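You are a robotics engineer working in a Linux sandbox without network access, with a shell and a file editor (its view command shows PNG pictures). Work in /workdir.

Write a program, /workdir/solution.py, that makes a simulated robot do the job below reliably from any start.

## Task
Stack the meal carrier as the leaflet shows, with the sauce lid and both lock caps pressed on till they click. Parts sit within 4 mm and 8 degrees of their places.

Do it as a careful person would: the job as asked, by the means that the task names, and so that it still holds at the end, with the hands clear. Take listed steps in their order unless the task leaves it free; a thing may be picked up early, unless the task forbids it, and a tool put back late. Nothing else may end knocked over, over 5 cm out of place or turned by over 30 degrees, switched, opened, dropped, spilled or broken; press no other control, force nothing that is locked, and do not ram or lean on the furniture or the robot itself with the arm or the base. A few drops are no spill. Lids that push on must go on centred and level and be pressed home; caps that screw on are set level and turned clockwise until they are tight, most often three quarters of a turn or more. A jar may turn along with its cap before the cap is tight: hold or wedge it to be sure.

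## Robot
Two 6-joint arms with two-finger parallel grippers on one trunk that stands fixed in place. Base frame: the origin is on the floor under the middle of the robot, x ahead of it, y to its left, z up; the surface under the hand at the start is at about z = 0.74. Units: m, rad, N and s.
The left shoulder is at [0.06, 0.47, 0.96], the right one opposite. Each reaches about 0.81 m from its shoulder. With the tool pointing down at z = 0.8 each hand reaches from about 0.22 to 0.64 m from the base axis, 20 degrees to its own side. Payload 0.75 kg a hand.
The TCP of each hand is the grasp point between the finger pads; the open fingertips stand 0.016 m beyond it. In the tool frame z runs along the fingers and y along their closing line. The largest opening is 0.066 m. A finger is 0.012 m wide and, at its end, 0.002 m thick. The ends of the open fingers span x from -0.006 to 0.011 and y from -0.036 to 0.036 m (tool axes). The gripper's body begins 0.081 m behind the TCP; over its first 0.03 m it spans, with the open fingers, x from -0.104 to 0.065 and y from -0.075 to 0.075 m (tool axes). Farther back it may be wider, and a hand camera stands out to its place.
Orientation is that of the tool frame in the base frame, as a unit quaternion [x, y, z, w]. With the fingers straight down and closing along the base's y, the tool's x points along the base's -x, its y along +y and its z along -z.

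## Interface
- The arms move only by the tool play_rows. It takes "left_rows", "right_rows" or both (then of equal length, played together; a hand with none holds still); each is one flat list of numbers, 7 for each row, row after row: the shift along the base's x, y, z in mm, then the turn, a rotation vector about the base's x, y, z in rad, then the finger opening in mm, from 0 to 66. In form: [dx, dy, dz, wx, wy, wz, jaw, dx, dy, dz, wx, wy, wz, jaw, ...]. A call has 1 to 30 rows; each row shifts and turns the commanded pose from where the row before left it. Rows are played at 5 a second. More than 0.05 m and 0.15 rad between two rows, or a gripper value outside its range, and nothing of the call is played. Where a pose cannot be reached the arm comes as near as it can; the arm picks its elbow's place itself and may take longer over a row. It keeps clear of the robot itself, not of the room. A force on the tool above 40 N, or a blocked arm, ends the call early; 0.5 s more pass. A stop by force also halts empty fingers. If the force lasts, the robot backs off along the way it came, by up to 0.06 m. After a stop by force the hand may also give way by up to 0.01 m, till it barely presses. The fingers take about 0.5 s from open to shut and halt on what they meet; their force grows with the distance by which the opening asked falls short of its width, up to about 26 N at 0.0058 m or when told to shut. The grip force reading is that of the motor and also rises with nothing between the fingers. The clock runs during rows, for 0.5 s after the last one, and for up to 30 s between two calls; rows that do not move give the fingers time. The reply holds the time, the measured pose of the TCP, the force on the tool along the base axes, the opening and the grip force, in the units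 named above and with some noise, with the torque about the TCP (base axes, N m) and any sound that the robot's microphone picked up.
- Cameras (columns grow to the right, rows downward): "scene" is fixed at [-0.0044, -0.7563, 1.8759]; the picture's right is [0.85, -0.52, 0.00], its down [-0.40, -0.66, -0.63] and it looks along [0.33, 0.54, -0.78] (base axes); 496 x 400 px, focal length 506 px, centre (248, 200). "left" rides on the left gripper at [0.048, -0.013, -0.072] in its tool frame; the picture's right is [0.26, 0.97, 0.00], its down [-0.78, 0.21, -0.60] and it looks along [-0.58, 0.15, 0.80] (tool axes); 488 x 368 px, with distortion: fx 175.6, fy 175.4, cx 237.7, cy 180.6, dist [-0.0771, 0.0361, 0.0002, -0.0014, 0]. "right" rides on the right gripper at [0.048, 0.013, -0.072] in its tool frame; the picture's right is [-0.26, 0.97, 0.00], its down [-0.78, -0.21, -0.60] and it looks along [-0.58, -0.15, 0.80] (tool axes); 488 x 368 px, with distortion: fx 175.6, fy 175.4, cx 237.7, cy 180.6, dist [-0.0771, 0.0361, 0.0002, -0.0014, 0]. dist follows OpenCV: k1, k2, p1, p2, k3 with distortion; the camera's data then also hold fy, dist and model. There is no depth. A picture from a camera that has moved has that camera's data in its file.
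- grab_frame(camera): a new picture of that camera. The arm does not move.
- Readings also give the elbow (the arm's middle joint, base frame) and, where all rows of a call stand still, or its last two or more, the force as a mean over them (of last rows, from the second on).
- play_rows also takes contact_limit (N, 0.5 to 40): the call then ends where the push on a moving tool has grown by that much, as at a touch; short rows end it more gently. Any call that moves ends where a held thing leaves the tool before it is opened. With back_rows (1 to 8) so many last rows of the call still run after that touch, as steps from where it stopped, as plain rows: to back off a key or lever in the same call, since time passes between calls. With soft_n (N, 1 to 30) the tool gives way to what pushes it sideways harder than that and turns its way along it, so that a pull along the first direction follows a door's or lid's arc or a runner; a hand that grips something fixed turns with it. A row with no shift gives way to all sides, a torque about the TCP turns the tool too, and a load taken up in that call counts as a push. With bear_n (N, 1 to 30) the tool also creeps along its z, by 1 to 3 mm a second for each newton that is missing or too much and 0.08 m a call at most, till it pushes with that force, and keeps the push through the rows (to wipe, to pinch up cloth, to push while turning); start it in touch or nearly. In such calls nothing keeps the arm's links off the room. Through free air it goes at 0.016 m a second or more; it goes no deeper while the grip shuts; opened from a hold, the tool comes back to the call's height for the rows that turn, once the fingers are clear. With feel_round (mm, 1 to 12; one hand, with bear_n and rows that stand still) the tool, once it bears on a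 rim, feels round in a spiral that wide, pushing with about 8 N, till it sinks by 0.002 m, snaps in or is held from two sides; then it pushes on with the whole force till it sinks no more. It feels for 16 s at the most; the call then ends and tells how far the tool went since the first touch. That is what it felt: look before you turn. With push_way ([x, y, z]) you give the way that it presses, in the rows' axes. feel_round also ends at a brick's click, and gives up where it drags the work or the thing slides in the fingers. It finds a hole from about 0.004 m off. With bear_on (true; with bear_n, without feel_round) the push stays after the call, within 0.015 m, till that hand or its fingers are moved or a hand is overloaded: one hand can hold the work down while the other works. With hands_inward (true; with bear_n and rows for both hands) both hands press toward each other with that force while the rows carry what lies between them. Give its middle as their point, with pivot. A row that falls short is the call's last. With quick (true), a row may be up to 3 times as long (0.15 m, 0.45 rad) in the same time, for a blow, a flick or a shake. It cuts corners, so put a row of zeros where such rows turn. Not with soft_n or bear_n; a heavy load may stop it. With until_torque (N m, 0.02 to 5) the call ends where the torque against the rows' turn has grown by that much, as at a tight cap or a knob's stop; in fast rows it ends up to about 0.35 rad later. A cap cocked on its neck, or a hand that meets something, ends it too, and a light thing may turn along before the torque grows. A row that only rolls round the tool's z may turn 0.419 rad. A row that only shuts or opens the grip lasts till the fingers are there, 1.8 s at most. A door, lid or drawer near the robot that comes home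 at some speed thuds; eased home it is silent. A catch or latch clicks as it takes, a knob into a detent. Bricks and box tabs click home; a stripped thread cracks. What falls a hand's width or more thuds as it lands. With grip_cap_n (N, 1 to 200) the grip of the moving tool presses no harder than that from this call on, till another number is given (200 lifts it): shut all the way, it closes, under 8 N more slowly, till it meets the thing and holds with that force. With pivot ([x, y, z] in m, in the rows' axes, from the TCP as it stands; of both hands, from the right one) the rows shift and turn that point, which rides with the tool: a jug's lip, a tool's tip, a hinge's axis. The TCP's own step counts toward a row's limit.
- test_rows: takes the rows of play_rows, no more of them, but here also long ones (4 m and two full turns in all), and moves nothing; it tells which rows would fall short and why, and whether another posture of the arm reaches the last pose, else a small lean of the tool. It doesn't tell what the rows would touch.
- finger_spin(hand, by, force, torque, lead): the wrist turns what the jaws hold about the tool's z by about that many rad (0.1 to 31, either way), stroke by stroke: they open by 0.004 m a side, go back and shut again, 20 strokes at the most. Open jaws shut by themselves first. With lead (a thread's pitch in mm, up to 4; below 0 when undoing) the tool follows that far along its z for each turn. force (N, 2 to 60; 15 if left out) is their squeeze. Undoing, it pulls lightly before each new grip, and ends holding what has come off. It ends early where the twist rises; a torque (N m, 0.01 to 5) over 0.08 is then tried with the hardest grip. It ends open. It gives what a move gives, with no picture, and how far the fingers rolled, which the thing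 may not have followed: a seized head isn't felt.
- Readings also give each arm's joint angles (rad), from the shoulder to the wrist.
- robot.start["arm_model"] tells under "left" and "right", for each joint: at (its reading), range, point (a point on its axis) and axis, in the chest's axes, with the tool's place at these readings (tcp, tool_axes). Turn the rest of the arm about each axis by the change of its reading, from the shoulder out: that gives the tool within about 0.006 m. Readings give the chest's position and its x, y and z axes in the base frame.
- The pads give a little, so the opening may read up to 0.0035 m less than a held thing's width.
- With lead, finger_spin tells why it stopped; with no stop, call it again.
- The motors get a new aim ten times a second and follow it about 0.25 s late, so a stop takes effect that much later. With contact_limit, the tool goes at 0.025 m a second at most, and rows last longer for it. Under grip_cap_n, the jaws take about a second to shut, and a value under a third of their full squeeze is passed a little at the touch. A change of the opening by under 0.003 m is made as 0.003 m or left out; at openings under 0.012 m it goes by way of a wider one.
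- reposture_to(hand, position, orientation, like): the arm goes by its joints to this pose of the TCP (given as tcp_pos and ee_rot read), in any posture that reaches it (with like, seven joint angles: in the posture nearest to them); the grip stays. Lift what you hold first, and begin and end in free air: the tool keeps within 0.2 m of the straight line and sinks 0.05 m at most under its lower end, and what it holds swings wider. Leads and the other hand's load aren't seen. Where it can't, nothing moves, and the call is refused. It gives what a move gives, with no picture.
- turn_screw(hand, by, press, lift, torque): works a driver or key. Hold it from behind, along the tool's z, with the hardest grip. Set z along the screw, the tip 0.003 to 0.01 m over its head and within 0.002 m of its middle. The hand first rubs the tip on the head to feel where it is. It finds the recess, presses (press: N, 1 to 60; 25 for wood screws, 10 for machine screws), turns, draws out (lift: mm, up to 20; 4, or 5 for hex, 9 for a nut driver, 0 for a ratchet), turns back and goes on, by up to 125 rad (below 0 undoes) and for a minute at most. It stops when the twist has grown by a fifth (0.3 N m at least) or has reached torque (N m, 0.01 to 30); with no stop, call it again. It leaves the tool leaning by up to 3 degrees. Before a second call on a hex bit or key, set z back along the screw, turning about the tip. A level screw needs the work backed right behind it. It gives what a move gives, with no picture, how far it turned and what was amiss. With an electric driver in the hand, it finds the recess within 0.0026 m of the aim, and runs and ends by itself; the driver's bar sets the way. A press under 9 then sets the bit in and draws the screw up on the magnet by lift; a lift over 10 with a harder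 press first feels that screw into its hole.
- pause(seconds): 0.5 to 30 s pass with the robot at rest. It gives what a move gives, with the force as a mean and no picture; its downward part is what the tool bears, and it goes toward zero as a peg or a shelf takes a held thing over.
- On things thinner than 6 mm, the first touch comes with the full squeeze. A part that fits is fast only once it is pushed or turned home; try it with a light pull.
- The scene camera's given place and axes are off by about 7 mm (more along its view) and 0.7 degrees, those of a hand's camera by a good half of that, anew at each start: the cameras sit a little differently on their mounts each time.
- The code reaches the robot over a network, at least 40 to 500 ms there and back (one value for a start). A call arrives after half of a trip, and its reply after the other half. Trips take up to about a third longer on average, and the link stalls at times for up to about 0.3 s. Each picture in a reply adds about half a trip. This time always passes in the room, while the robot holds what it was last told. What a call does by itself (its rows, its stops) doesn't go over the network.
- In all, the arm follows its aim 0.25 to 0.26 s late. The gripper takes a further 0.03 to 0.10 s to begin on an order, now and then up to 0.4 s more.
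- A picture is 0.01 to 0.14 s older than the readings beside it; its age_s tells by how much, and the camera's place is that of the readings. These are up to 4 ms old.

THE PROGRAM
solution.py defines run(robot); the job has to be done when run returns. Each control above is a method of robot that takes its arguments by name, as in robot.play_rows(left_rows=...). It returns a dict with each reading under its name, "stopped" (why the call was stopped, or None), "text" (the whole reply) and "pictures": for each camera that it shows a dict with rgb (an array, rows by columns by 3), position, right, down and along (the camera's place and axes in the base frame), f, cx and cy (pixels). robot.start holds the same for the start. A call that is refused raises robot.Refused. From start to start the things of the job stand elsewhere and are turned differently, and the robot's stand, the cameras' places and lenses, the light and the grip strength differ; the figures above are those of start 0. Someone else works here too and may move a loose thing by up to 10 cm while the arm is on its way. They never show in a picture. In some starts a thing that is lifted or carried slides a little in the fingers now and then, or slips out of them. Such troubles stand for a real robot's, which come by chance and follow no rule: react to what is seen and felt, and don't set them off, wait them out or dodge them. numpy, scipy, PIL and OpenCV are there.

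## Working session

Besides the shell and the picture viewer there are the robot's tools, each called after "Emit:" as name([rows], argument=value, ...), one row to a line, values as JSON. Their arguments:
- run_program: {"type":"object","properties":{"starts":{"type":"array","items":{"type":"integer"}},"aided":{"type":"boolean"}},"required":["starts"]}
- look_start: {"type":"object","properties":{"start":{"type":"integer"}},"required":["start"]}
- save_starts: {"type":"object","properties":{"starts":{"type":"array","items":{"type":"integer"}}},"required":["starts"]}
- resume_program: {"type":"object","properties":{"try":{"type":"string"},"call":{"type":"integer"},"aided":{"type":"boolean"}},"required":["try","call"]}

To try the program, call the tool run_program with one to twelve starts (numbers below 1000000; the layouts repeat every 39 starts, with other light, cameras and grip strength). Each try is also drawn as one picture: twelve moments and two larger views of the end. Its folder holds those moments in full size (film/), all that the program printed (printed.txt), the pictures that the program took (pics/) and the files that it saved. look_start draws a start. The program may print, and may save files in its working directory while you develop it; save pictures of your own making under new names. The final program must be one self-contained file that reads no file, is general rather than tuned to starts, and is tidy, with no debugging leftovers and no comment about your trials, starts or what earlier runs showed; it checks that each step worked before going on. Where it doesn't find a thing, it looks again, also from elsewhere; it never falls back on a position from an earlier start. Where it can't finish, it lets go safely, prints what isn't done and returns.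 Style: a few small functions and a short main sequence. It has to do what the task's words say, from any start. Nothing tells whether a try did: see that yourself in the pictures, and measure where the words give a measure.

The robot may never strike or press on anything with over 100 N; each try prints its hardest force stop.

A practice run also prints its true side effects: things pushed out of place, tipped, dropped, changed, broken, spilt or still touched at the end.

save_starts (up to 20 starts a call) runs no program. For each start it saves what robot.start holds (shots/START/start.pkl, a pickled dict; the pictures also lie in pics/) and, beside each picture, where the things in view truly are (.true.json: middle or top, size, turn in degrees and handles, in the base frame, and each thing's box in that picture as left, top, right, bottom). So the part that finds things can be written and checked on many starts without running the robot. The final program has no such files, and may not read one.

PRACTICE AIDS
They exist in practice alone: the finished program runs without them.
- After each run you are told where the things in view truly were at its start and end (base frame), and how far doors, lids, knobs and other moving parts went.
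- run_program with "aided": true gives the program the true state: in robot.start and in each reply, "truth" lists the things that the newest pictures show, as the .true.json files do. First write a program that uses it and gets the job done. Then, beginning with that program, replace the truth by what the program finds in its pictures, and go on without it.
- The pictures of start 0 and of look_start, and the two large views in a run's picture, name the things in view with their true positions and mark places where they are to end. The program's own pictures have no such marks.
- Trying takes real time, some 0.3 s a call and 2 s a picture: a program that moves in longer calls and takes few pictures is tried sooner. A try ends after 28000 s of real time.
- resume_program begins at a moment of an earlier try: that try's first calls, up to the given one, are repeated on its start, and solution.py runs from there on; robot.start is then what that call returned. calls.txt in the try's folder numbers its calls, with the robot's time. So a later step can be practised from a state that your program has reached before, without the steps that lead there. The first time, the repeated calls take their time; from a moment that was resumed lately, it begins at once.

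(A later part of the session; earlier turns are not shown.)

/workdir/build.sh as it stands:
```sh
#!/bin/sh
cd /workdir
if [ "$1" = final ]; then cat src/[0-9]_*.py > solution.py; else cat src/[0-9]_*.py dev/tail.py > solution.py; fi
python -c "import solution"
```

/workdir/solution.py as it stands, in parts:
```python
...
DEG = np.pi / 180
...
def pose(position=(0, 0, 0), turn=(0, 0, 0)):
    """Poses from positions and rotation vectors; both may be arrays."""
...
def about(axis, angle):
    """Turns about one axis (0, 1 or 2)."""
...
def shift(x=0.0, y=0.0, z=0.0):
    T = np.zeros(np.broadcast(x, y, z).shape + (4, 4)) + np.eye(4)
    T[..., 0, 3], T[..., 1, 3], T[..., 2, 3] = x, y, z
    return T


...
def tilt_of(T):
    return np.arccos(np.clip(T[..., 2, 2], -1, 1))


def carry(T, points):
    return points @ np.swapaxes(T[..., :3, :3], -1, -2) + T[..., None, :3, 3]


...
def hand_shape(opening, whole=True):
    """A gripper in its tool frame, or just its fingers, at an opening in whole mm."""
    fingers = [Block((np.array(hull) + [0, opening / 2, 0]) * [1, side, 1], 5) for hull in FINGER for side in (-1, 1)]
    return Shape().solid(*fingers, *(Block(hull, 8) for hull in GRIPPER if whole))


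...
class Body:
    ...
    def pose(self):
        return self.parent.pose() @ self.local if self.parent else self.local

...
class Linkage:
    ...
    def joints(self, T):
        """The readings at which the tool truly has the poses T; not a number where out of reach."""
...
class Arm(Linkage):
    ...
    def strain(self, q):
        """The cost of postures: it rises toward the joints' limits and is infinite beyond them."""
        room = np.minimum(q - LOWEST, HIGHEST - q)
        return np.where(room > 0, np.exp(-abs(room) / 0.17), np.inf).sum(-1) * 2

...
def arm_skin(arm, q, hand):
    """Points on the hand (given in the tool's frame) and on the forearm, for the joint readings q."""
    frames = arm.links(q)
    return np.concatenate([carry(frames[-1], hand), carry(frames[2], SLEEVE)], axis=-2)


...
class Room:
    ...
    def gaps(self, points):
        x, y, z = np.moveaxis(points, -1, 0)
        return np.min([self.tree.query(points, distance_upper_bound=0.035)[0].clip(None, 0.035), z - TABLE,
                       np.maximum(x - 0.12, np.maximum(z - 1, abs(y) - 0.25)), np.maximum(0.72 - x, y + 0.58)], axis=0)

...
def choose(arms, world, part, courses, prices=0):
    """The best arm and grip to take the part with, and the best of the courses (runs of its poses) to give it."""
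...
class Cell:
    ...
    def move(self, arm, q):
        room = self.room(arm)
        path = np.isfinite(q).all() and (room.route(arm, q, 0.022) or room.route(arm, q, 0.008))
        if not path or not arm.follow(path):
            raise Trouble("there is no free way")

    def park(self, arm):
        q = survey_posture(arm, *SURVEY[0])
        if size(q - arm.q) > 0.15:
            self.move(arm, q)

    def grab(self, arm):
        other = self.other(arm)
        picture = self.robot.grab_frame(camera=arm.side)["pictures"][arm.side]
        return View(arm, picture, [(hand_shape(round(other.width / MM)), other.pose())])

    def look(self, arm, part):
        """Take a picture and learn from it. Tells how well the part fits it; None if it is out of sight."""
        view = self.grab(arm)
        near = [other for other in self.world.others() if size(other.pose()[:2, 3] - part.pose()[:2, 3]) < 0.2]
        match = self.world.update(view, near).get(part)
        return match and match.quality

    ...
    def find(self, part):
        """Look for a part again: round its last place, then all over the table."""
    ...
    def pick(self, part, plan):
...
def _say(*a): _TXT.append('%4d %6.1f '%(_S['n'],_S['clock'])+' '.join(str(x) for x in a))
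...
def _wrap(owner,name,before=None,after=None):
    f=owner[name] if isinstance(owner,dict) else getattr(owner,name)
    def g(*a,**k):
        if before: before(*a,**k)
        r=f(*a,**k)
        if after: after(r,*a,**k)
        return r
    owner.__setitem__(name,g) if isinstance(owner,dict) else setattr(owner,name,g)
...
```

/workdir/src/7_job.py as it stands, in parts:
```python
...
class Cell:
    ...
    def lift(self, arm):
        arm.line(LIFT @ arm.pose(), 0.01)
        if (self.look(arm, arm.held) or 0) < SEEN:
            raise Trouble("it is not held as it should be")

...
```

```bash
cd /workdir; cat > dev/probe_cap.py <<'E'

class _Done(Exception): pass
def _sight(cell,arm,spot,dirn,dists):
    room=cell.room(arm);best=None
    for d in dists:
      for db in (0,-15,15,-30,30):
        for dip in (20,30,40,50):
          for roll in (0,140,180,220):
            b=np.arctan2(dirn[1],dirn[0])+db*DEG
            S=shift(*spot)@about(2,b)@about(1,90*DEG+dip*DEG)@shift(z=-d)
            q=arm.joints(S@about(2,roll*DEG)@about(1,9*DEG)@shift(*-arm.camera.local[:3,3]))
            c=arm.strain(q)+abs(db)/15+dip/20+d/.03
            if np.isfinite(c) and (best is None or c<best[0]) and room.gaps(arm_skin(arm,q,hand_shape(66).skin)).min()>.02: best=(c,q,db,dip,d)
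    if best: _say('sight',best[2:]);cell.move(arm,best[1]);cell.grab(arm)
def _probe(r,cell):
    caps=[p for p in cell.world.parts if p.name=='lock cap' and tilt_of(p.pose())>1]
    if not caps: return
    cap=caps[0];cell.find(cap);arm=cell.arms[1]
    for s in (1,-1):
        _sight(cell,arm,carry(cap.pose(),np.array([[0,0,.0105]]))[0],s*cap.pose()[:3,2],(.12,.15,.18))
    plan=choose(cell.arms,cell.world,cap,(shift(z=[.1,.05])@cap.pose())[None])
    cell.pick(cap,plan);cell.lift(arm);cell.look(arm,cap)
    for yaw in (0,180):
      for tl in (0,):
        T=shift(.3,-.12,.9)@about(2,(yaw-30)*DEG)@about(1,np.pi)
        try:
            cell.move(arm,arm.joints(T));cell.look(arm,cap)
            ax=cap.pose()[:3,2];ax=-ax*np.sign(ax[1])
            _sight(cell,cell.arms[0],carry(cap.pose(),np.array([[0,0,.0105]]))[0],ax,(.13,.16,.2));cell.park(cell.arms[0])
        except Trouble as t: _say('trouble',t)
    raise _Done
_wrap(Cell,'survey',after=_probe)
E
./build.sh; cat dev/probe_cap.py >> solution.py; python -c "import solution"
```

```text
(no output)
```

Emit:
run_program(starts=[0,1,3,5,6,7,11,13,17,27,31,36], aided=true)

```text
start 0: the simulator could not run this start; take another

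start 1: the simulator could not run this start; take another

start 3: the simulator could not run this start; take another

start 5: the simulator could not run this start; take another

start 6: the simulator could not run this start; take another

start 7: the simulator could not run this start; take another

start 11: the program ran to its end; ended at 768 s after 357 calls; force stops 0; side effects: none; picture: runs/024_start11/film.png
truly, at the start (base frame, m): carrier frame middle [0.604, 0.11, 0.839], turned -178.0 degrees; blue carrier pot middle [0.357, 0.287, 0.767], turned -104.0 degrees; yellow carrier pot middle [0.616, 0.306, 0.767], turned 18.0 degrees; red carrier pot middle [0.431, 0.484, 0.767], turned 169.0 degrees; carrier lid middle [0.372, -0.156, 0.748], turned -84.0 degrees; carrier lid middle [0.523, -0.088, 0.748], turned -89.0 degrees; carrier lid middle [0.358, -0.376, 0.748], turned 27.0 degrees; pot divider middle [0.585, -0.26, 0.766], turned -90.0 degrees; sauce tub middle [0.467, 0.044, 0.754], turned 116.0 degrees; carrier handle middle [0.37, 0.087, 0.762], turned -82.0 degrees; sauce lid middle [0.485, -0.339, 0.753], turned 104.0 degrees; lock cap middle [0.699, -0.192, 0.75], turned 36.0 degrees; lock cap middle [0.643, -0.129, 0.75], turned -108.0 degrees
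truly, at the end (base frame, m): carrier frame middle [0.253, 0.02, 0.839], turned -105.0 degrees; blue carrier pot middle [0.254, 0.021, 0.772], turned 75.0 degrees; yellow carrier pot middle [0.254, 0.02, 0.829], turned 75.0 degrees; red carrier pot middle [0.431, 0.484, 0.767], turned 169.0 degrees; carrier lid middle [0.254, 0.021, 0.794], turned -40.0 degrees; carrier lid middle [0.523, -0.088, 0.748], turned -89.0 degrees; carrier lid middle [0.358, -0.376, 0.748], turned 27.0 degrees; sauce tub middle [0.254, 0.021, 0.819], turned -22.0 degrees; carrier handle middle [0.539, 0.405, 0.762], turned 31.0 degrees; sauce lid middle [0.36, -0.211, 0.745], turned 41.0 degrees; lock cap middle [0.699, -0.192, 0.75], turned 36.0 degrees; lock cap middle [0.643, -0.129, 0.75], turned -108.0 degrees; drying board middle [0.537, -0.259, 0.751], turned -90.0 degrees; white pizza box lid flap middle [0.45, -0.575, 0.741], turned to 0.0 degrees (shut 90.0, open 0.0)
truly, parts that move: white pizza box lid flap turns from 90 (shut) to 0 (open) degrees: 0 at the start, 0 to 0 on the way, 0 at the end; white pizza box left lid wing turns from 90 (shut) to 0 (open) degrees: 0 at the start, 0 to 0 on the way, 0 at the end; white pizza box lid turns from 90 (shut) to 0 (open) degrees: 0 at the start, 0 to 0 on the way, 0 at the end; white pizza box right lid wing turns from 90 (shut) to 0 (open) degrees: 0 at the start, 0 to 0 on the way, 0 at the end
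sauce lid: it does not go in
Not done: it slipped out of the fingers

start 13: the simulator could not run this start; take another

start 17: the program ran to its end; ended at 98 s after 51 calls; force stops 0; side effects: none; picture: runs/024_start17/film.png
truly, at the start (base frame, m): carrier frame middle [0.563, -0.009, 0.839], turned -10.0 degrees; blue carrier pot middle [0.352, 0.2, 0.767], turned -91.0 degrees; yellow carrier pot middle [0.604, 0.204, 0.767], turned -73.0 degrees; red carrier pot middle [0.505, 0.406, 0.767], turned 27.0 degrees; carrier lid middle [0.366, -0.233, 0.748], turned -92.0 degrees; carrier lid middle [0.526, -0.202, 0.748], turned -96.0 degrees; carrier lid middle [0.359, -0.436, 0.748], turned 5.0 degrees; pot divider middle [0.585, -0.36, 0.766], turned -90.0 degrees; sauce tub middle [0.667, -0.158, 0.754], turned -131.0 degrees; carrier handle middle [0.343, 0.0, 0.762], turned -78.0 degrees; sauce lid middle [0.707, -0.373, 0.745], turned -135.0 degrees; lock cap middle [0.583, -0.505, 0.75], turned -12.0 degrees; lock cap middle [0.478, -0.455, 0.749], turned 1.0 degrees; drying board middle [0.535, -0.36, 0.751], turned -90.0 degrees
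truly, at the end (base frame, m): carrier frame middle [0.563, -0.009, 0.839], turned -10.0 degrees; blue carrier pot middle [0.352, 0.2, 0.767], turned -91.0 degrees; yellow carrier pot middle [0.604, 0.204, 0.767], turned -73.0 degrees; red carrier pot middle [0.505, 0.406, 0.767], turned 27.0 degrees; carrier lid middle [0.366, -0.233, 0.748], turned -92.0 degrees; carrier lid middle [0.526, -0.202, 0.748], turned -96.0 degrees; carrier lid middle [0.359, -0.436, 0.748], turned 5.0 degrees; pot divider middle [0.585, -0.36, 0.766], turned -90.0 degrees; sauce tub middle [0.667, -0.158, 0.754], turned -131.0 degrees; carrier handle middle [0.343, 0.0, 0.762], turned -78.0 degrees; sauce lid middle [0.707, -0.373, 0.745], turned -135.0 degrees; lock cap middle [0.583, -0.505, 0.75], turned -12.0 degrees; lock cap middle [0.478, -0.455, 0.749], turned 1.0 degrees; drying board middle [0.535, -0.36, 0.751], turned -90.0 degrees; white pizza box lid flap middle [0.45, -0.675, 0.741], turned to 0.0 degrees (shut 90.0, open 0.0); white pizza box lid middle [0.45, -0.776, 0.741], turned to 0.0 degrees (shut 90.0, open 0.0)
truly, parts that move: white pizza box lid flap turns from 90 (shut) to 0 (open) degrees: 0 at the start, 0 to 0 on the way, 0 at the end; white pizza box right lid wing turns from 90 (shut) to 0 (open) degrees: 0 at the start, 0 to 0 on the way, 0 at the end; white pizza box lid turns from 90 (shut) to 0 (open) degrees: 0 at the start, 0 to 0 on the way, 0 at the end
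File "solution.py", line 1638, in run
    try: _run(_Spy(robot))
         ~~~~^^^^^^^^^^^^^
  File "solution.py", line 1550, in run
    cell.survey()
    ~~~~~~~~~~~^^
  File "solution.py", line 1610, in g
    if after: after(r,*a,**k)
              ~~~~~^^^^^^^^^^
  File "solution.py", line 1663, in _probe
    cell.pick(cap,plan);cell.lift(arm);cell.look(arm,cap)
    ~~~~~~~~~^^^^^^^^^^
  File "solution.py", line 1609, in g
    r=f(*a,**k)
  File "solution.py", line 1252, in pick
    self.approach(arm, part, plan.reach)
    ~~~~~~~~~~~~~^^^^^^^^^^^^^^^^^^^^^^^
  File "solution.py", line 1243, in approach
    raise Trouble("it is not where it was")
<run_path>.Trouble: it is not where it was

start 27: the simulator could not run this start; take another

start 31: the program ran to its end; ended at 1059 s after 563 calls; force stops 0; side effects: none; picture: runs/024_start31/film.png
truly, at the start (base frame, m): carrier frame middle [0.51, -0.01, 0.839], turned -90.0 degrees; blue carrier pot middle [0.445, 0.183, 0.767], turned -86.0 degrees; yellow carrier pot middle [0.629, 0.233, 0.767], turned 62.0 degrees; red carrier pot middle [0.366, 0.378, 0.767], turned 171.0 degrees; carrier lid middle [0.337, -0.174, 0.748], turned -82.0 degrees; carrier lid middle [0.578, -0.185, 0.748], turned 16.0 degrees; carrier lid middle [0.383, -0.425, 0.748], turned -2.0 degrees; pot divider middle [0.623, -0.398, 0.766], turned -90.0 degrees; sauce tub middle [0.385, 0.051, 0.754], turned 85.0 degrees; carrier handle middle [0.303, 0.046, 0.762], turned -79.0 degrees; sauce lid middle [0.666, -0.362, 0.751], turned 97.0 degrees; lock cap middle [0.638, -0.037, 0.75], turned -21.0 degrees; lock cap middle [0.553, -0.328, 0.759], turned -47.0 degrees; drying board middle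 [0.573, -0.398, 0.751], turned -90.0 degrees; meal carrier leaflet middle [0.783, -0.1, 0.873], turned -95.0 degrees
truly, at the end (base frame, m): carrier frame middle [0.325, 0.004, 0.839], turned -14.0 degrees; blue carrier pot middle [0.325, 0.003, 0.772], turned -14.0 degrees; yellow carrier pot middle [0.325, 0.003, 0.829], turned -14.0 degrees; red carrier pot middle [0.325, 0.002, 0.886], turned -14.0 degrees; carrier lid middle [0.325, 0.002, 0.794], turned -38.0 degrees; carrier lid middle [0.325, 0.002, 0.908], turned 62.0 degrees; carrier lid middle [0.325, 0.003, 0.851], turned 28.0 degrees; carrier handle middle [0.326, 0.003, 0.938], turned -14.0 degrees; lock cap middle [0.394, -0.014, 0.935], turned 53.0 degrees; lock cap middle [0.256, 0.021, 0.935], turned 28.0 degrees; drying board middle [0.572, -0.398, 0.751], turned -90.0 degrees; white pizza box lid flap middle [0.45, -0.675, 0.741], turned to 0.0 degrees (shut 90.0, open 0.0)
truly, parts that move: white pizza box lid flap turns from 90 (shut) to 0 (open) degrees: 0 at the start, 0 to 0 on the way, 0 at the end; white pizza box right lid wing turns from 90 (shut) to 0 (open) degrees: 0 at the start, 0 to 0 on the way, 0 at the end; white pizza box lid turns from 90 (shut) to 0 (open) degrees: 0 at the start, 0 to 0 on the way, 0 at the end

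start 36: the simulator could not run this start; take another
```

```bash
cd /workdir; ls -la runs | grep 024; for d in runs/024*; do echo $d $(ls $d | tr '\n' ' ') $(wc -l < $d/calls.txt); done; cat dev/lg.sh; free -m
```

```text
drwxr-xr-x  4 agent agent 4096 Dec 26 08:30 024_start0
drwxr-xr-x  4 agent agent 4096 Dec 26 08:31 024_start1
drwxr-xr-x  4 agent agent 4096 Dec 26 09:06 024_start11
drwxr-xr-x  4 agent agent 4096 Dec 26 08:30 024_start13
drwxr-xr-x  4 agent agent 4096 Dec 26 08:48 024_start17
drwxr-xr-x  4 agent agent 4096 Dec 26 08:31 024_start27
drwxr-xr-x  4 agent agent 4096 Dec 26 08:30 024_start3
drwxr-xr-x  4 agent agent 4096 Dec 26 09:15 024_start31
drwxr-xr-x  4 agent agent 4096 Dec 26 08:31 024_start36
drwxr-xr-x  4 agent agent 4096 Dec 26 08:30 024_start5
drwxr-xr-x  4 agent agent 4096 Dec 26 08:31 024_start6
drwxr-xr-x  4 agent agent 4096 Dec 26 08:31 024_start7
runs/024_start0 pics printed.txt solution.py
runs/024_start1 pics printed.txt solution.py
runs/024_start11 calls.txt film film.png log.pkl log.txt pics printed.txt solution.py 357
runs/024_start13 pics printed.txt solution.py
runs/024_start17 calls.txt film film.png log.pkl log.txt pics printed.txt solution.py 51
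runs/024_start27 pics printed.txt solution.py
runs/024_start3 pics printed.txt solution.py
runs/024_start31 calls.txt film film.png log.pkl log.txt pics printed.txt solution.py 563
runs/024_start36 pics printed.txt solution.py
runs/024_start5 pics printed.txt solution.py
runs/024_start6 pics printed.txt solution.py
runs/024_start7 pics printed.txt solution.py
#!/bin/sh
# lg.sh run from to
awk -v a=$2 -v b=$3 '$1>=a && $1<=b' /workdir/runs/$1/log.txt | sed -e 's/ | unseen.*//' -e 's/moved \[[^]]*\] //' -e 's/  */ /g' -e 's/play_rows stopped: //' | cut -c1-${4:-170}
               total        used        free      shared  buff/cache   available
Mem:            3984         360        3616          13         231        3624
Swap:              0           0           0bash: runs/024_start0/calls.txt: No such file or directory
bash: runs/024_start1/calls.txt: No such file or directory
bash: runs/024_start13/calls.txt: No such file or directory
bash: runs/024_start27/calls.txt: No such file or directory
bash: runs/024_start3/calls.txt: No such file or directory
bash: runs/024_start36/calls.txt: No such file or directory
bash: runs/024_start5/calls.txt: No such file or directory
bash: runs/024_start6/calls.txt: No such file or directory
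bash: runs/024_start7/calls.txt: No such file or directory
```

View /workdir/runs/024_start31/film.png

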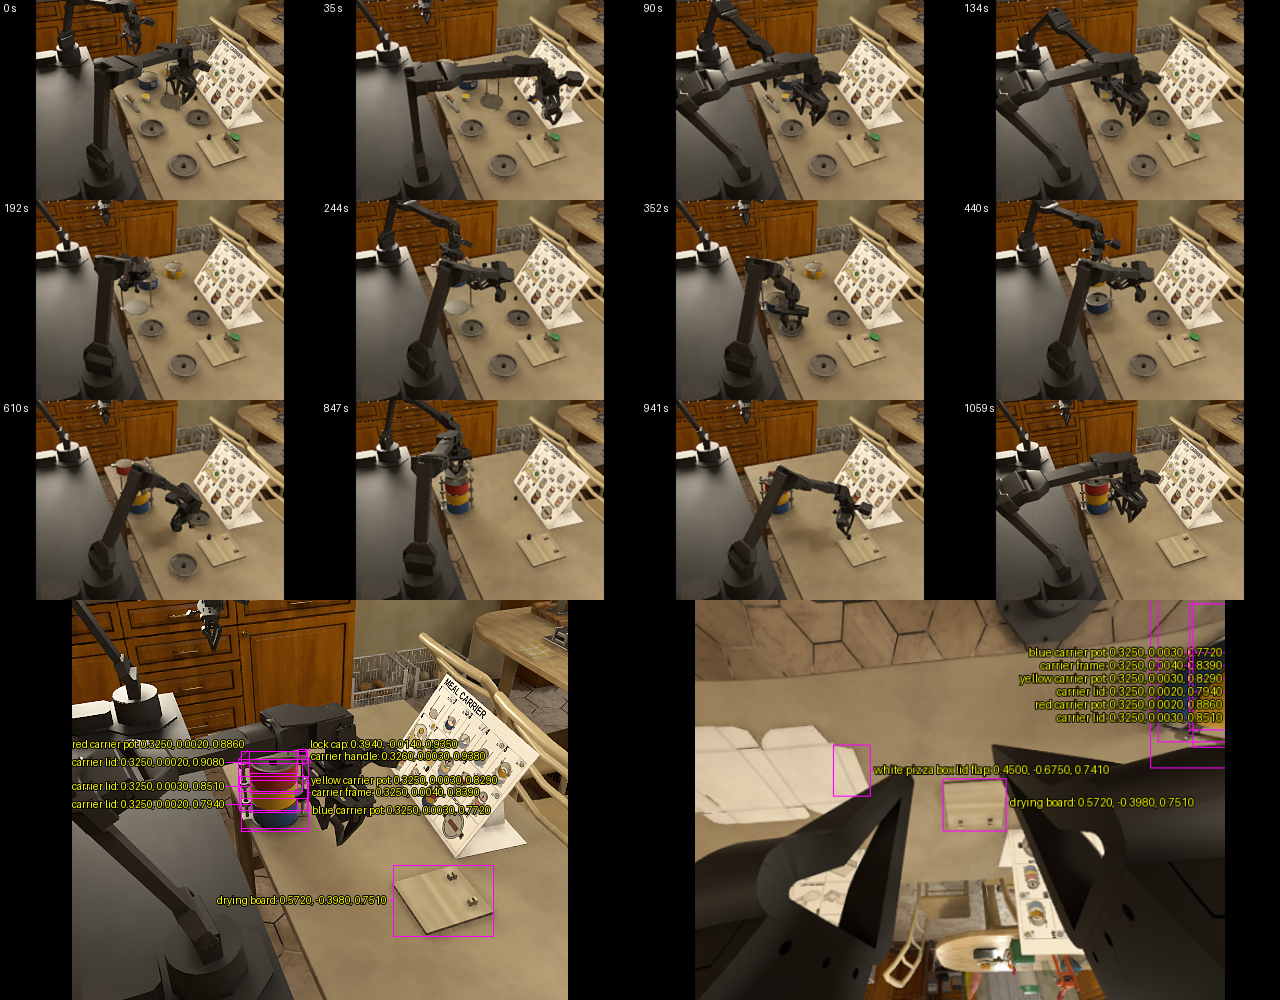

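```bash
cd /workdir; cat runs/024_start0/printed.txt; ls runs/024_start0/pics | wc -l; ls runs/024_start6/pics | wc -l; ls -la --time-style=full-iso runs/024_start31/pics | sed -n '4p;40p;100p;200p;$p'; dev/lg.sh 024_start31 0 260 150
```

```text
38
38
-rw-r--r-- 1 agent agent    274 1970-01-01 00:00:00.000000000 +0000 000_left.json
-rw-r--r-- 1 agent agent    277 1970-01-01 00:00:00.000000000 +0000 046_right.json
-rw-r--r-- 1 agent agent    278 1970-01-01 00:00:00.000000000 +0000 165_right.json
-rw-r--r-- 1 agent agent    280 1970-01-01 00:00:00.000000000 +0000 332_right.json
-rw-r--r-- 1 agent agent 293552 1970-01-01 00:00:00.000000000 +0000 613_left.png
 38 56.4 search leaflet 0.63 [783 -107 740]
 38 56.4 search blue pot 0.51 [446 182 740]
 38 56.4 search yellow pot 0.51 [631 233 740]
 38 56.4 search red pot 0.45 [367 379 740]
 38 56.4 search lid 0.64 [335 -179 740]
 38 56.4 search lid 0.61 [381 -431 740]
 38 56.4 search lid 0.61 [577 -190 740]
 38 56.4 search frame 0.53 [511 -14 740]
 38 56.4 search board 0.42 [570 -405 740]
 38 56.4 search handle 0.43 [303 43 740]
 38 56.4 search sauce tub 0.47 [385 48 740]
 38 56.4 search sauce lid 0.36 [666 -370 744]
 38 56.4 search lock cap 0.38 [552 -335 749]
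 38 56.4 search lock cap 0.36 [639 -42 740]
 38 56.4 survey leaflet [783 -106 740] | blue pot [446 180 740] | yellow pot [632 230 740] | red pot [368 377 740] | lid [335 -178 740] | lid [381 -43
 38 56.4 aside handle
 38 56.4 pick handle left tilt 0
 40 89.8 look l q0.48 w155 handle err[-1.1 -3.6 0.0] y0.3 t0/0 true[303 46] foot740
 42 93.5 look l q0.53 w122 handle err[-0.9 -3.6 0.1] y0.4 t0/0 true[303 46] foot740
 44 96.5 look l q0.49 w91 handle err[-1.0 -3.4 0.1] y0.4 t0/0 true[303 46] foot740
 46 100.1 home [0.5 0.3 1.2] [-0.4 -0.2 -0.1]
 47 101.8 width 14.8
 49 104.1 look l q0.57 w50 handle err[-1.4 -2.9 1.0] y0.3 t0/1 true[303 46] foot775
 51 108.9 look l q0.49 w44 handle err[3.2 -1.1 0.7] y0.1 t0/1 true[521 400] foot779
 53 114.9 press 1 [-1.0 1.4 1.2] [0.2 0.1 -0.1]
 53 114.9 release
 56 118.5 look l q0.42 w140 handle err[2.5 -0.8 0.0] y-0.1 t0/0 true[524 394] foot740
 56 118.5 aside sauce tub
 56 118.5 pick sauce tub left tilt 0
 58 127.0 look l q0.82 w105 sauce tub err[0.1 -3.2 -0.1] y0.0 t0/0 true[385 51] foot740
 60 130.9 look l q0.81 w107 sauce tub err[-0.0 -3.3 -0.2] y0.0 t0/0 true[385 51] foot740
 62 133.9 look l q0.68 w111 sauce tub err[-0.2 -3.4 -0.2] y0.0 t0/0 true[385 51] foot740
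 64 137.8 home [-0.2 -0.2 0.8] [-0.5 -0.2 -0.1]
 65 139.4 width 38.4
 67 141.5 look l q0.67 w76 sauce tub err[-0.0 -3.1 -0.7] y0.0 t1/1 true[387 48] foot783
 69 145.0 look l q0.66 w75 sauce tub err[1.0 -2.0 -0.2] y0.0 t0/1 true[317 240] foot784
 71 151.1 press 1 [-0.4 -0.2 0.2] [-0.1 0.1 -0.5]
 71 151.1 release
 74 154.8 look l q0.84 w104 sauce tub err[0.5 -1.3 -0.0] y0.0 t0/0 true[316 239] foot740
 74 154.8 pick frame right tilt 45
 77 163.0 look r q0.42 w87 frame err[0.1 -4.8 -0.5] y0.6 t0/0 true[510 -10] foot740
 79 166.4 look r q0.55 w70 frame err[0.1 -4.4 -0.5] y0.6 t0/0 true[510 -10] foot740
 81 169.4 look r q0.63 w53 frame err[0.0 -4.1 -0.4] y0.6 t0/0 true[510 -10] foot740
 82 171.6 home [0.2 -0.7 -1.2] [-0.7 0.9 -0.2]
 83 173.5 width 2.6
 91 187.7 release
 93 192.3 find frame
 98 206.8 search frame 0.58 [323 1 740]
 98 206.8 STACK blue pot
 98 206.8 pick blue pot left tilt 12
 100 212.5 look l q0.56 w179 blue pot err[0.6 -2.7 0.3] y-0.1 t0/0 true[445 183] foot740
 102 216.1 look l q0.59 w149 blue pot err[0.5 -2.8 0.4] y-0.2 t0/0 true[445 183] foot740
 104 219.1 look l q0.56 w108 blue pot err[0.4 -2.9 0.4] y-0.1 t0/0 true[445 183] foot740
 106 222.8 home [-0.4 -0.0 1.9] [-0.1 -0.3 -0.3]
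 107 224.4 width 2.4
 109 226.5 look l q0.45 w145 blue pot err[0.6 -3.0 1.6] y0.3 t1/1 true[443 183] foot772
 111 231.1 look l q0.55 w144 blue pot err[-0.8 -3.2 2.5] y-0.7 t1/0 true[322 10] foot942 | q0.52 frame err[-0.4 -2.5 -0.4] y-0.1 t0/0 true[323 5] foot
 115 240.1 look l q0.54 w144 blue pot err[-0.6 -3.4 2.0] y0.0 t0/1 true[324 5] foot905 | q0.57 frame err[-0.3 -2.7 -0.4] y-0.3 t0/0 true[323 5] foot74
 116 240.1 look r q0.42 w278 blue pot err[-0.2 -2.4 2.2] y0.3 t0/1 true[324 5] foot905 | q0.34 frame err[0.1 -2.0 -0.4] y-0.3 t0/0 true[323 5] foot740
 121 248.5 home [0.2 -0.4 0.9] [-0.1 -0.1 -0.1]
 123 253.4 press 2 [-1.2 0.4 -1.5] [0.2 0.0 0.1]
 124 253.4 look l q0.51 w143 blue pot err[-0.0 -2.3 1.0] y-0.4 t0/1 true[324 5] foot881 | q0.53 frame err[0.0 -2.0 -0.4] y-0.5 t0/0 true[323 5] foot74
 125 253.4 look r q0.48 w266 blue pot err[-0.4 -2.3 1.0] y-0.3 t0/1 true[324 5] foot881 | q0.35 frame err[-0.1 -1.9 -0.4] y-0.5 t0/0 true[323 5] foot7
 127 264.3 press 2 [-2.3 2.0 -2.7] [0.3 0.1 0.3]
 128 266.6 press 0 [-2.1 2.0 -1.8] [0.4 0.1 0.0]
 128 266.6 release
 131 269.9 look l q0.61 w198 blue pot err[-1.6 -2.2 -0.2] y0.1 t0/0 true[325 3] foot745 | q0.55 frame err[-1.7 -1.3 -0.3] y0.3 t0/0 true[325 4] foot74
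 132 269.9 look r q0.40 w195 blue pot err[-1.0 -1.9 -0.2] y0.0 t1/0 true[325 3] foot745 | q0.30 frame err[-1.7 -1.2 -0.3] y0.3 t0/0 true[325 4] foot74
 132 269.9 STACK divider
 132 269.9 pick divider right tilt 15
 135 280.7 look r q0.36 w59 divider err[-1.8 -4.2 -0.3] y-0.6 t0/0 true[623 -398] foot749
 137 284.5 look r q0.38 w63 divider err[-1.6 -5.1 -0.3] y-0.5 t0/0 true[623 -398] foot749
 139 287.4 look r q0.47 w62 divider err[-1.5 -5.3 -0.3] y-0.5 t0/0 true[623 -398] foot749
 140 289.3 home [0.8 0.1 1.3] [0.0 0.2 0.1]
 141 291.0 width 1.9
 143 293.0 look r q0.51 w28 divider err[-1.2 -5.3 -0.4] y-0.3 t0/0 true[621 -398] foot786
 145 298.5 look r q0.64 w28 divider err[-0.2 -0.4 0.7] y0.3 t1/2 true[322 1] foot942 | q0.50 blue pot err[-0.8 -1.8 0.1] y-0.4 t1/0 true[325 3] foot74
 149 312.5 look r q0.54 w28 divider err[-1.1 -1.2 -0.7] y0.7 t1/2 true[324 2] foot804 | q0.47 blue pot err[-0.8 -1.7 0.3] y-0.2 t0/0 true[325 3] foot7
 150 312.5 look l q0.66 w55 divider err[-0.3 -2.4 0.8] y0.2 t1/2 true[323 2] foot803 | q0.51 blue pot err[-0.8 -2.4 0.5] y-0.6 t0/0 true[325 3] foot74
 154 319.6 home [-0.0 0.1 0.5] [0.7 -0.3 -0.0]
 156 324.6 press 2 [1.0 1.5 1.1] [0.1 -0.0 -0.3]
 157 324.6 look r q0.55 w16 divider err[-0.8 -2.9 0.8] y-0.1 t0/0 true[324 2] foot777 | q0.51 blue pot err[-0.9 -2.2 0.6] y-0.3 t0/0 true[325 3] foot7
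 158 324.6 look l q0.56 w42 divider err[-1.1 -2.5 1.2] y0.1 t0/0 true[324 2] foot777 | q0.48 blue pot err[-1.4 -2.2 0.7] y-0.5 t0/0 true[325 3] foot74
 160 330.8 press 2 [-0.2 -0.4 -0.8] [-0.0 0.0 -0.2]
 161 333.0 press 0 [-0.7 -1.5 -1.2] [-0.2 0.3 -0.2]
 161 333.0 release
 164 336.6 look r q0.61 w37 divider err[-3.5 -3.9 0.2] y-1.0 t4/0 true[326 5] foot748 | q0.48 blue pot err[-1.3 -2.2 0.8] y-0.5 t0/0 true[325 3] foot7
 165 336.6 look l q0.71 w35 divider err[-2.7 -4.4 0.7] y-0.7 t1/0 true[326 5] foot748 | q0.51 blue pot err[-1.6 -2.0 1.2] y-0.8 t0/0 true[325 3] foot7
 165 336.6 STACK lid
 165 336.6 pick lid right tilt 0
 168 345.6 look r q0.68 w180 lid err[-2.0 -3.4 0.0] y0.0 t0/0 true[337 -174] foot740 | q0.41 blue pot err[-1.6 -2.0 1.3] y-0.9 t0/0 true[325 3] foot74
 170 349.3 look r q0.63 w170 lid err[-1.9 -3.3 0.0] y0.0 t0/0 true[337 -174] foot740 | q0.44 blue pot err[-1.6 -2.0 1.3] y-0.9 t0/0 true[325 3] foot74
 172 352.3 look r q0.57 w166 lid err[-1.9 -3.2 0.1] y0.0 t0/0 true[337 -174] foot740 | q0.41 blue pot err[-1.6 -2.0 1.4] y-0.9 t0/0 true[325 3] foot74
 176 358.4 home [0.3 0.1 1.1] [0.3 -0.1 -0.1]
 177 360.1 width 17.3
 179 362.1 look r q0.65 w125 lid err[-1.4 -3.2 1.0] y0.0 t1/1 true[338 -171] foot782 | q0.46 blue pot err[-1.6 -2.0 1.3] y-0.9 t0/0 true[325 3] foot74
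 181 366.4 look r q0.59 w124 lid err[0.7 -0.6 1.8] y0.0 t1/1 true[322 6] foot943
 185 380.6 look r q0.58 w124 lid err[-0.4 -1.4 1.1] y0.0 t1/1 true[324 0] foot802 | q0.33 blue pot err[-1.8 -2.4 1.2] y-0.3 t0/0 true[325 3] foot745
 186 380.6 look l q0.58 w148 lid err[-0.5 -3.0 1.1] y0.0 t1/1 true[324 0] foot802 | q0.55 blue pot err[-0.3 -3.6 1.2] y-0.3 t0/0 true[325 3] foot745
 193 391.2 home [-0.7 -0.1 -1.8] [-0.7 0.2 0.2]
 195 396.3 press 2 [0.5 0.5 -2.5] [0.1 0.1 -0.3]
 196 396.3 look r q0.57 w124 lid err[-0.9 -3.1 1.2] y0.0 t2/2 true[325 2] foot785 | q0.51 blue pot err[0.5 -3.3 1.2] y0.2 t0/0 true[325 3] foot745
 197 396.3 look l q0.56 w144 lid err[-0.2 -3.4 1.8] y0.0 t2/2 true[325 2] foot785 | q0.57 blue pot err[0.1 -4.2 3.5] y-0.1 t1/0 true[325 3] foot745
 198 400.3 press 0 [0.3 0.5 1.0] [0.2 -0.3 -0.1]
 198 400.3 release
 201 403.6 look r q0.58 w171 lid err[-0.1 -2.7 1.2] y0.0 t0/0 true[325 2] foot786 | q0.29 blue pot err[0.1 -4.3 3.3] y-0.1 t1/0 true[325 3] foot745
 202 403.6 look l q0.67 w183 lid err[0.0 -3.3 2.5] y0.0 t0/0 true[325 2] foot786 | q0.58 blue pot err[0.1 -4.3 3.4] y-0.4 t0/0 true[325 3] foot745
 202 403.6 STACK yellow pot
 202 403.6 pick yellow pot left tilt 0
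 205 413.0 look l q0.67 w156 yellow pot err[2.5 -2.4 0.3] y-0.3 t0/0 true[629 233] foot740
 207 416.5 look l q0.77 w110 yellow pot err[2.5 -2.3 0.3] y-0.3 t0/0 true[629 233] foot740
 209 419.6 look l q0.79 w79 yellow pot err[2.3 -2.4 0.4] y-0.3 t0/0 true[629 233] foot740
 209 419.6 home [0.6 0.1 -1.6] [0.0 -0.1 0.3]
 210 421.9 width 2.0
 212 423.9 look l q0.76 w78 yellow pot err[1.6 -2.3 -0.0] y-0.5 t1/1 true[627 236] foot769
 214 428.4 look l q0.75 w76 yellow pot err[0.2 -3.2 0.8] y-0.5 t0/0 true[321 5] foot942 | q0.54 frame err[-0.9 -6.1 0.8] y-4.1 t1/0 true[325 4] foot74
 218 437.1 look l q0.75 w93 yellow pot err[-0.4 -2.8 0.3] y-0.0 t1/1 true[326 0] foot908 | q0.38 frame err[-1.5 -5.9 0.8] y-4.3 t1/0 true[325 4] foot7
 219 437.1 look r q0.45 w284 yellow pot err[-0.9 -2.1 1.4] y1.9 t1/1 true[326 0] foot908 | q0.42 frame err[-0.5 -1.7 0.2] y-0.6 t0/0 true[325 4] foot7
 226 447.9 home [-0.1 0.1 1.3] [-1.0 -0.8 -0.1]
 228 452.3 press 2 [-0.3 0.6 0.1] [0.0 0.2 -0.0]
 229 452.3 look l q0.56 w89 yellow pot err[-0.4 -2.0 2.2] y0.7 t4/6 true[327 3] foot873 | q0.52 frame err[-0.2 -1.5 0.2] y0.3 t0/0 true[325 4] foot740
 230 452.3 look r q0.51 w267 yellow pot err[-0.8 -1.9 1.7] y0.7 t5/6 true[327 3] foot873 | q0.42 frame err[-0.2 -1.7 0.6] y0.1 t0/0 true[325 4] foot74
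 232 456.5 look l q0.60 w88 yellow pot err[-0.5 -2.1 1.3] y1.5 t1/1 true[327 2] foot905 | q0.51 frame err[7.6 -8.8 0.5] y-2.9 t0/0 true[326 4] foot740
 233 456.5 look r q0.43 w286 yellow pot err[-1.0 -1.4 0.6] y1.3 t1/1 true[327 2] foot906 | q0.39 frame err[-1.0 -2.2 0.3] y-0.2 t0/0 true[326 4] foot7
 238 464.6 home [-0.3 -0.4 -0.0] [0.2 -0.0 -0.1]
 240 469.4 press 2 [-0.4 -0.1 -3.7] [-0.3 0.1 -0.0]
 241 469.4 look l q0.62 w87 yellow pot err[-0.5 -1.4 0.8] y-0.1 t5/5 true[327 3] foot877 | q0.44 frame err[-3.2 -6.0 0.0] y-4.9 t0/0 true[326 4] foot7
 242 469.4 look r q0.50 w262 yellow pot err[-0.4 -1.9 1.0] y0.4 t5/5 true[327 3] foot877 | q0.41 frame err[-1.9 -2.6 -0.1] y3.0 t0/0 true[326 4] foot7
 244 473.3 look l q0.67 w79 yellow pot err[-1.3 -2.5 0.9] y0.8 t0/0 true[326 3] foot908
 245 473.3 look r q0.44 w287 yellow pot err[-1.3 -2.0 1.5] y1.1 t0/0 true[326 3] foot908 | q0.46 frame err[-1.9 -2.7 -0.2] y2.5 t0/0 true[326 4] foot7
 248 478.6 home [-0.2 0.1 -0.2] [-0.3 -0.1 0.0]
 250 483.6 press 2 [-0.8 -0.9 0.4] [-0.1 0.1 0.4]
 251 483.6 look l q0.66 w78 yellow pot err[-0.7 -1.7 0.8] y1.0 t0/0 true[325 4] foot880
 252 483.6 look r q0.50 w273 yellow pot err[-0.7 -1.9 0.9] y0.6 t0/0 true[325 4] foot880 | q0.35 frame err[-2.0 -2.6 -0.2] y2.7 t0/0 true[326 4] foot7
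 254 492.1 press 2 [-1.8 -0.1 -0.9] [0.1 0.2 0.9]
 255 494.3 press 0 [-1.5 -0.4 -1.0] [0.1 0.1 0.8]
 255 494.3 release
 258 497.6 look l q0.71 w156 yellow pot err[-1.6 -1.7 0.5] y2.6 t0/0 true[325 4] foot802
 259 497.6 look r q0.47 w187 yellow pot err[-0.7 -3.7 2.3] y0.8 t1/0 true[325 4] foot802 | q0.24 frame err[-1.3 -5.8 -0.4] y3.0 t0/0 true[326 4] foot7
 259 497.6 STACK sauce tub
 259 497.6 pick sauce tub left tilt 0
```

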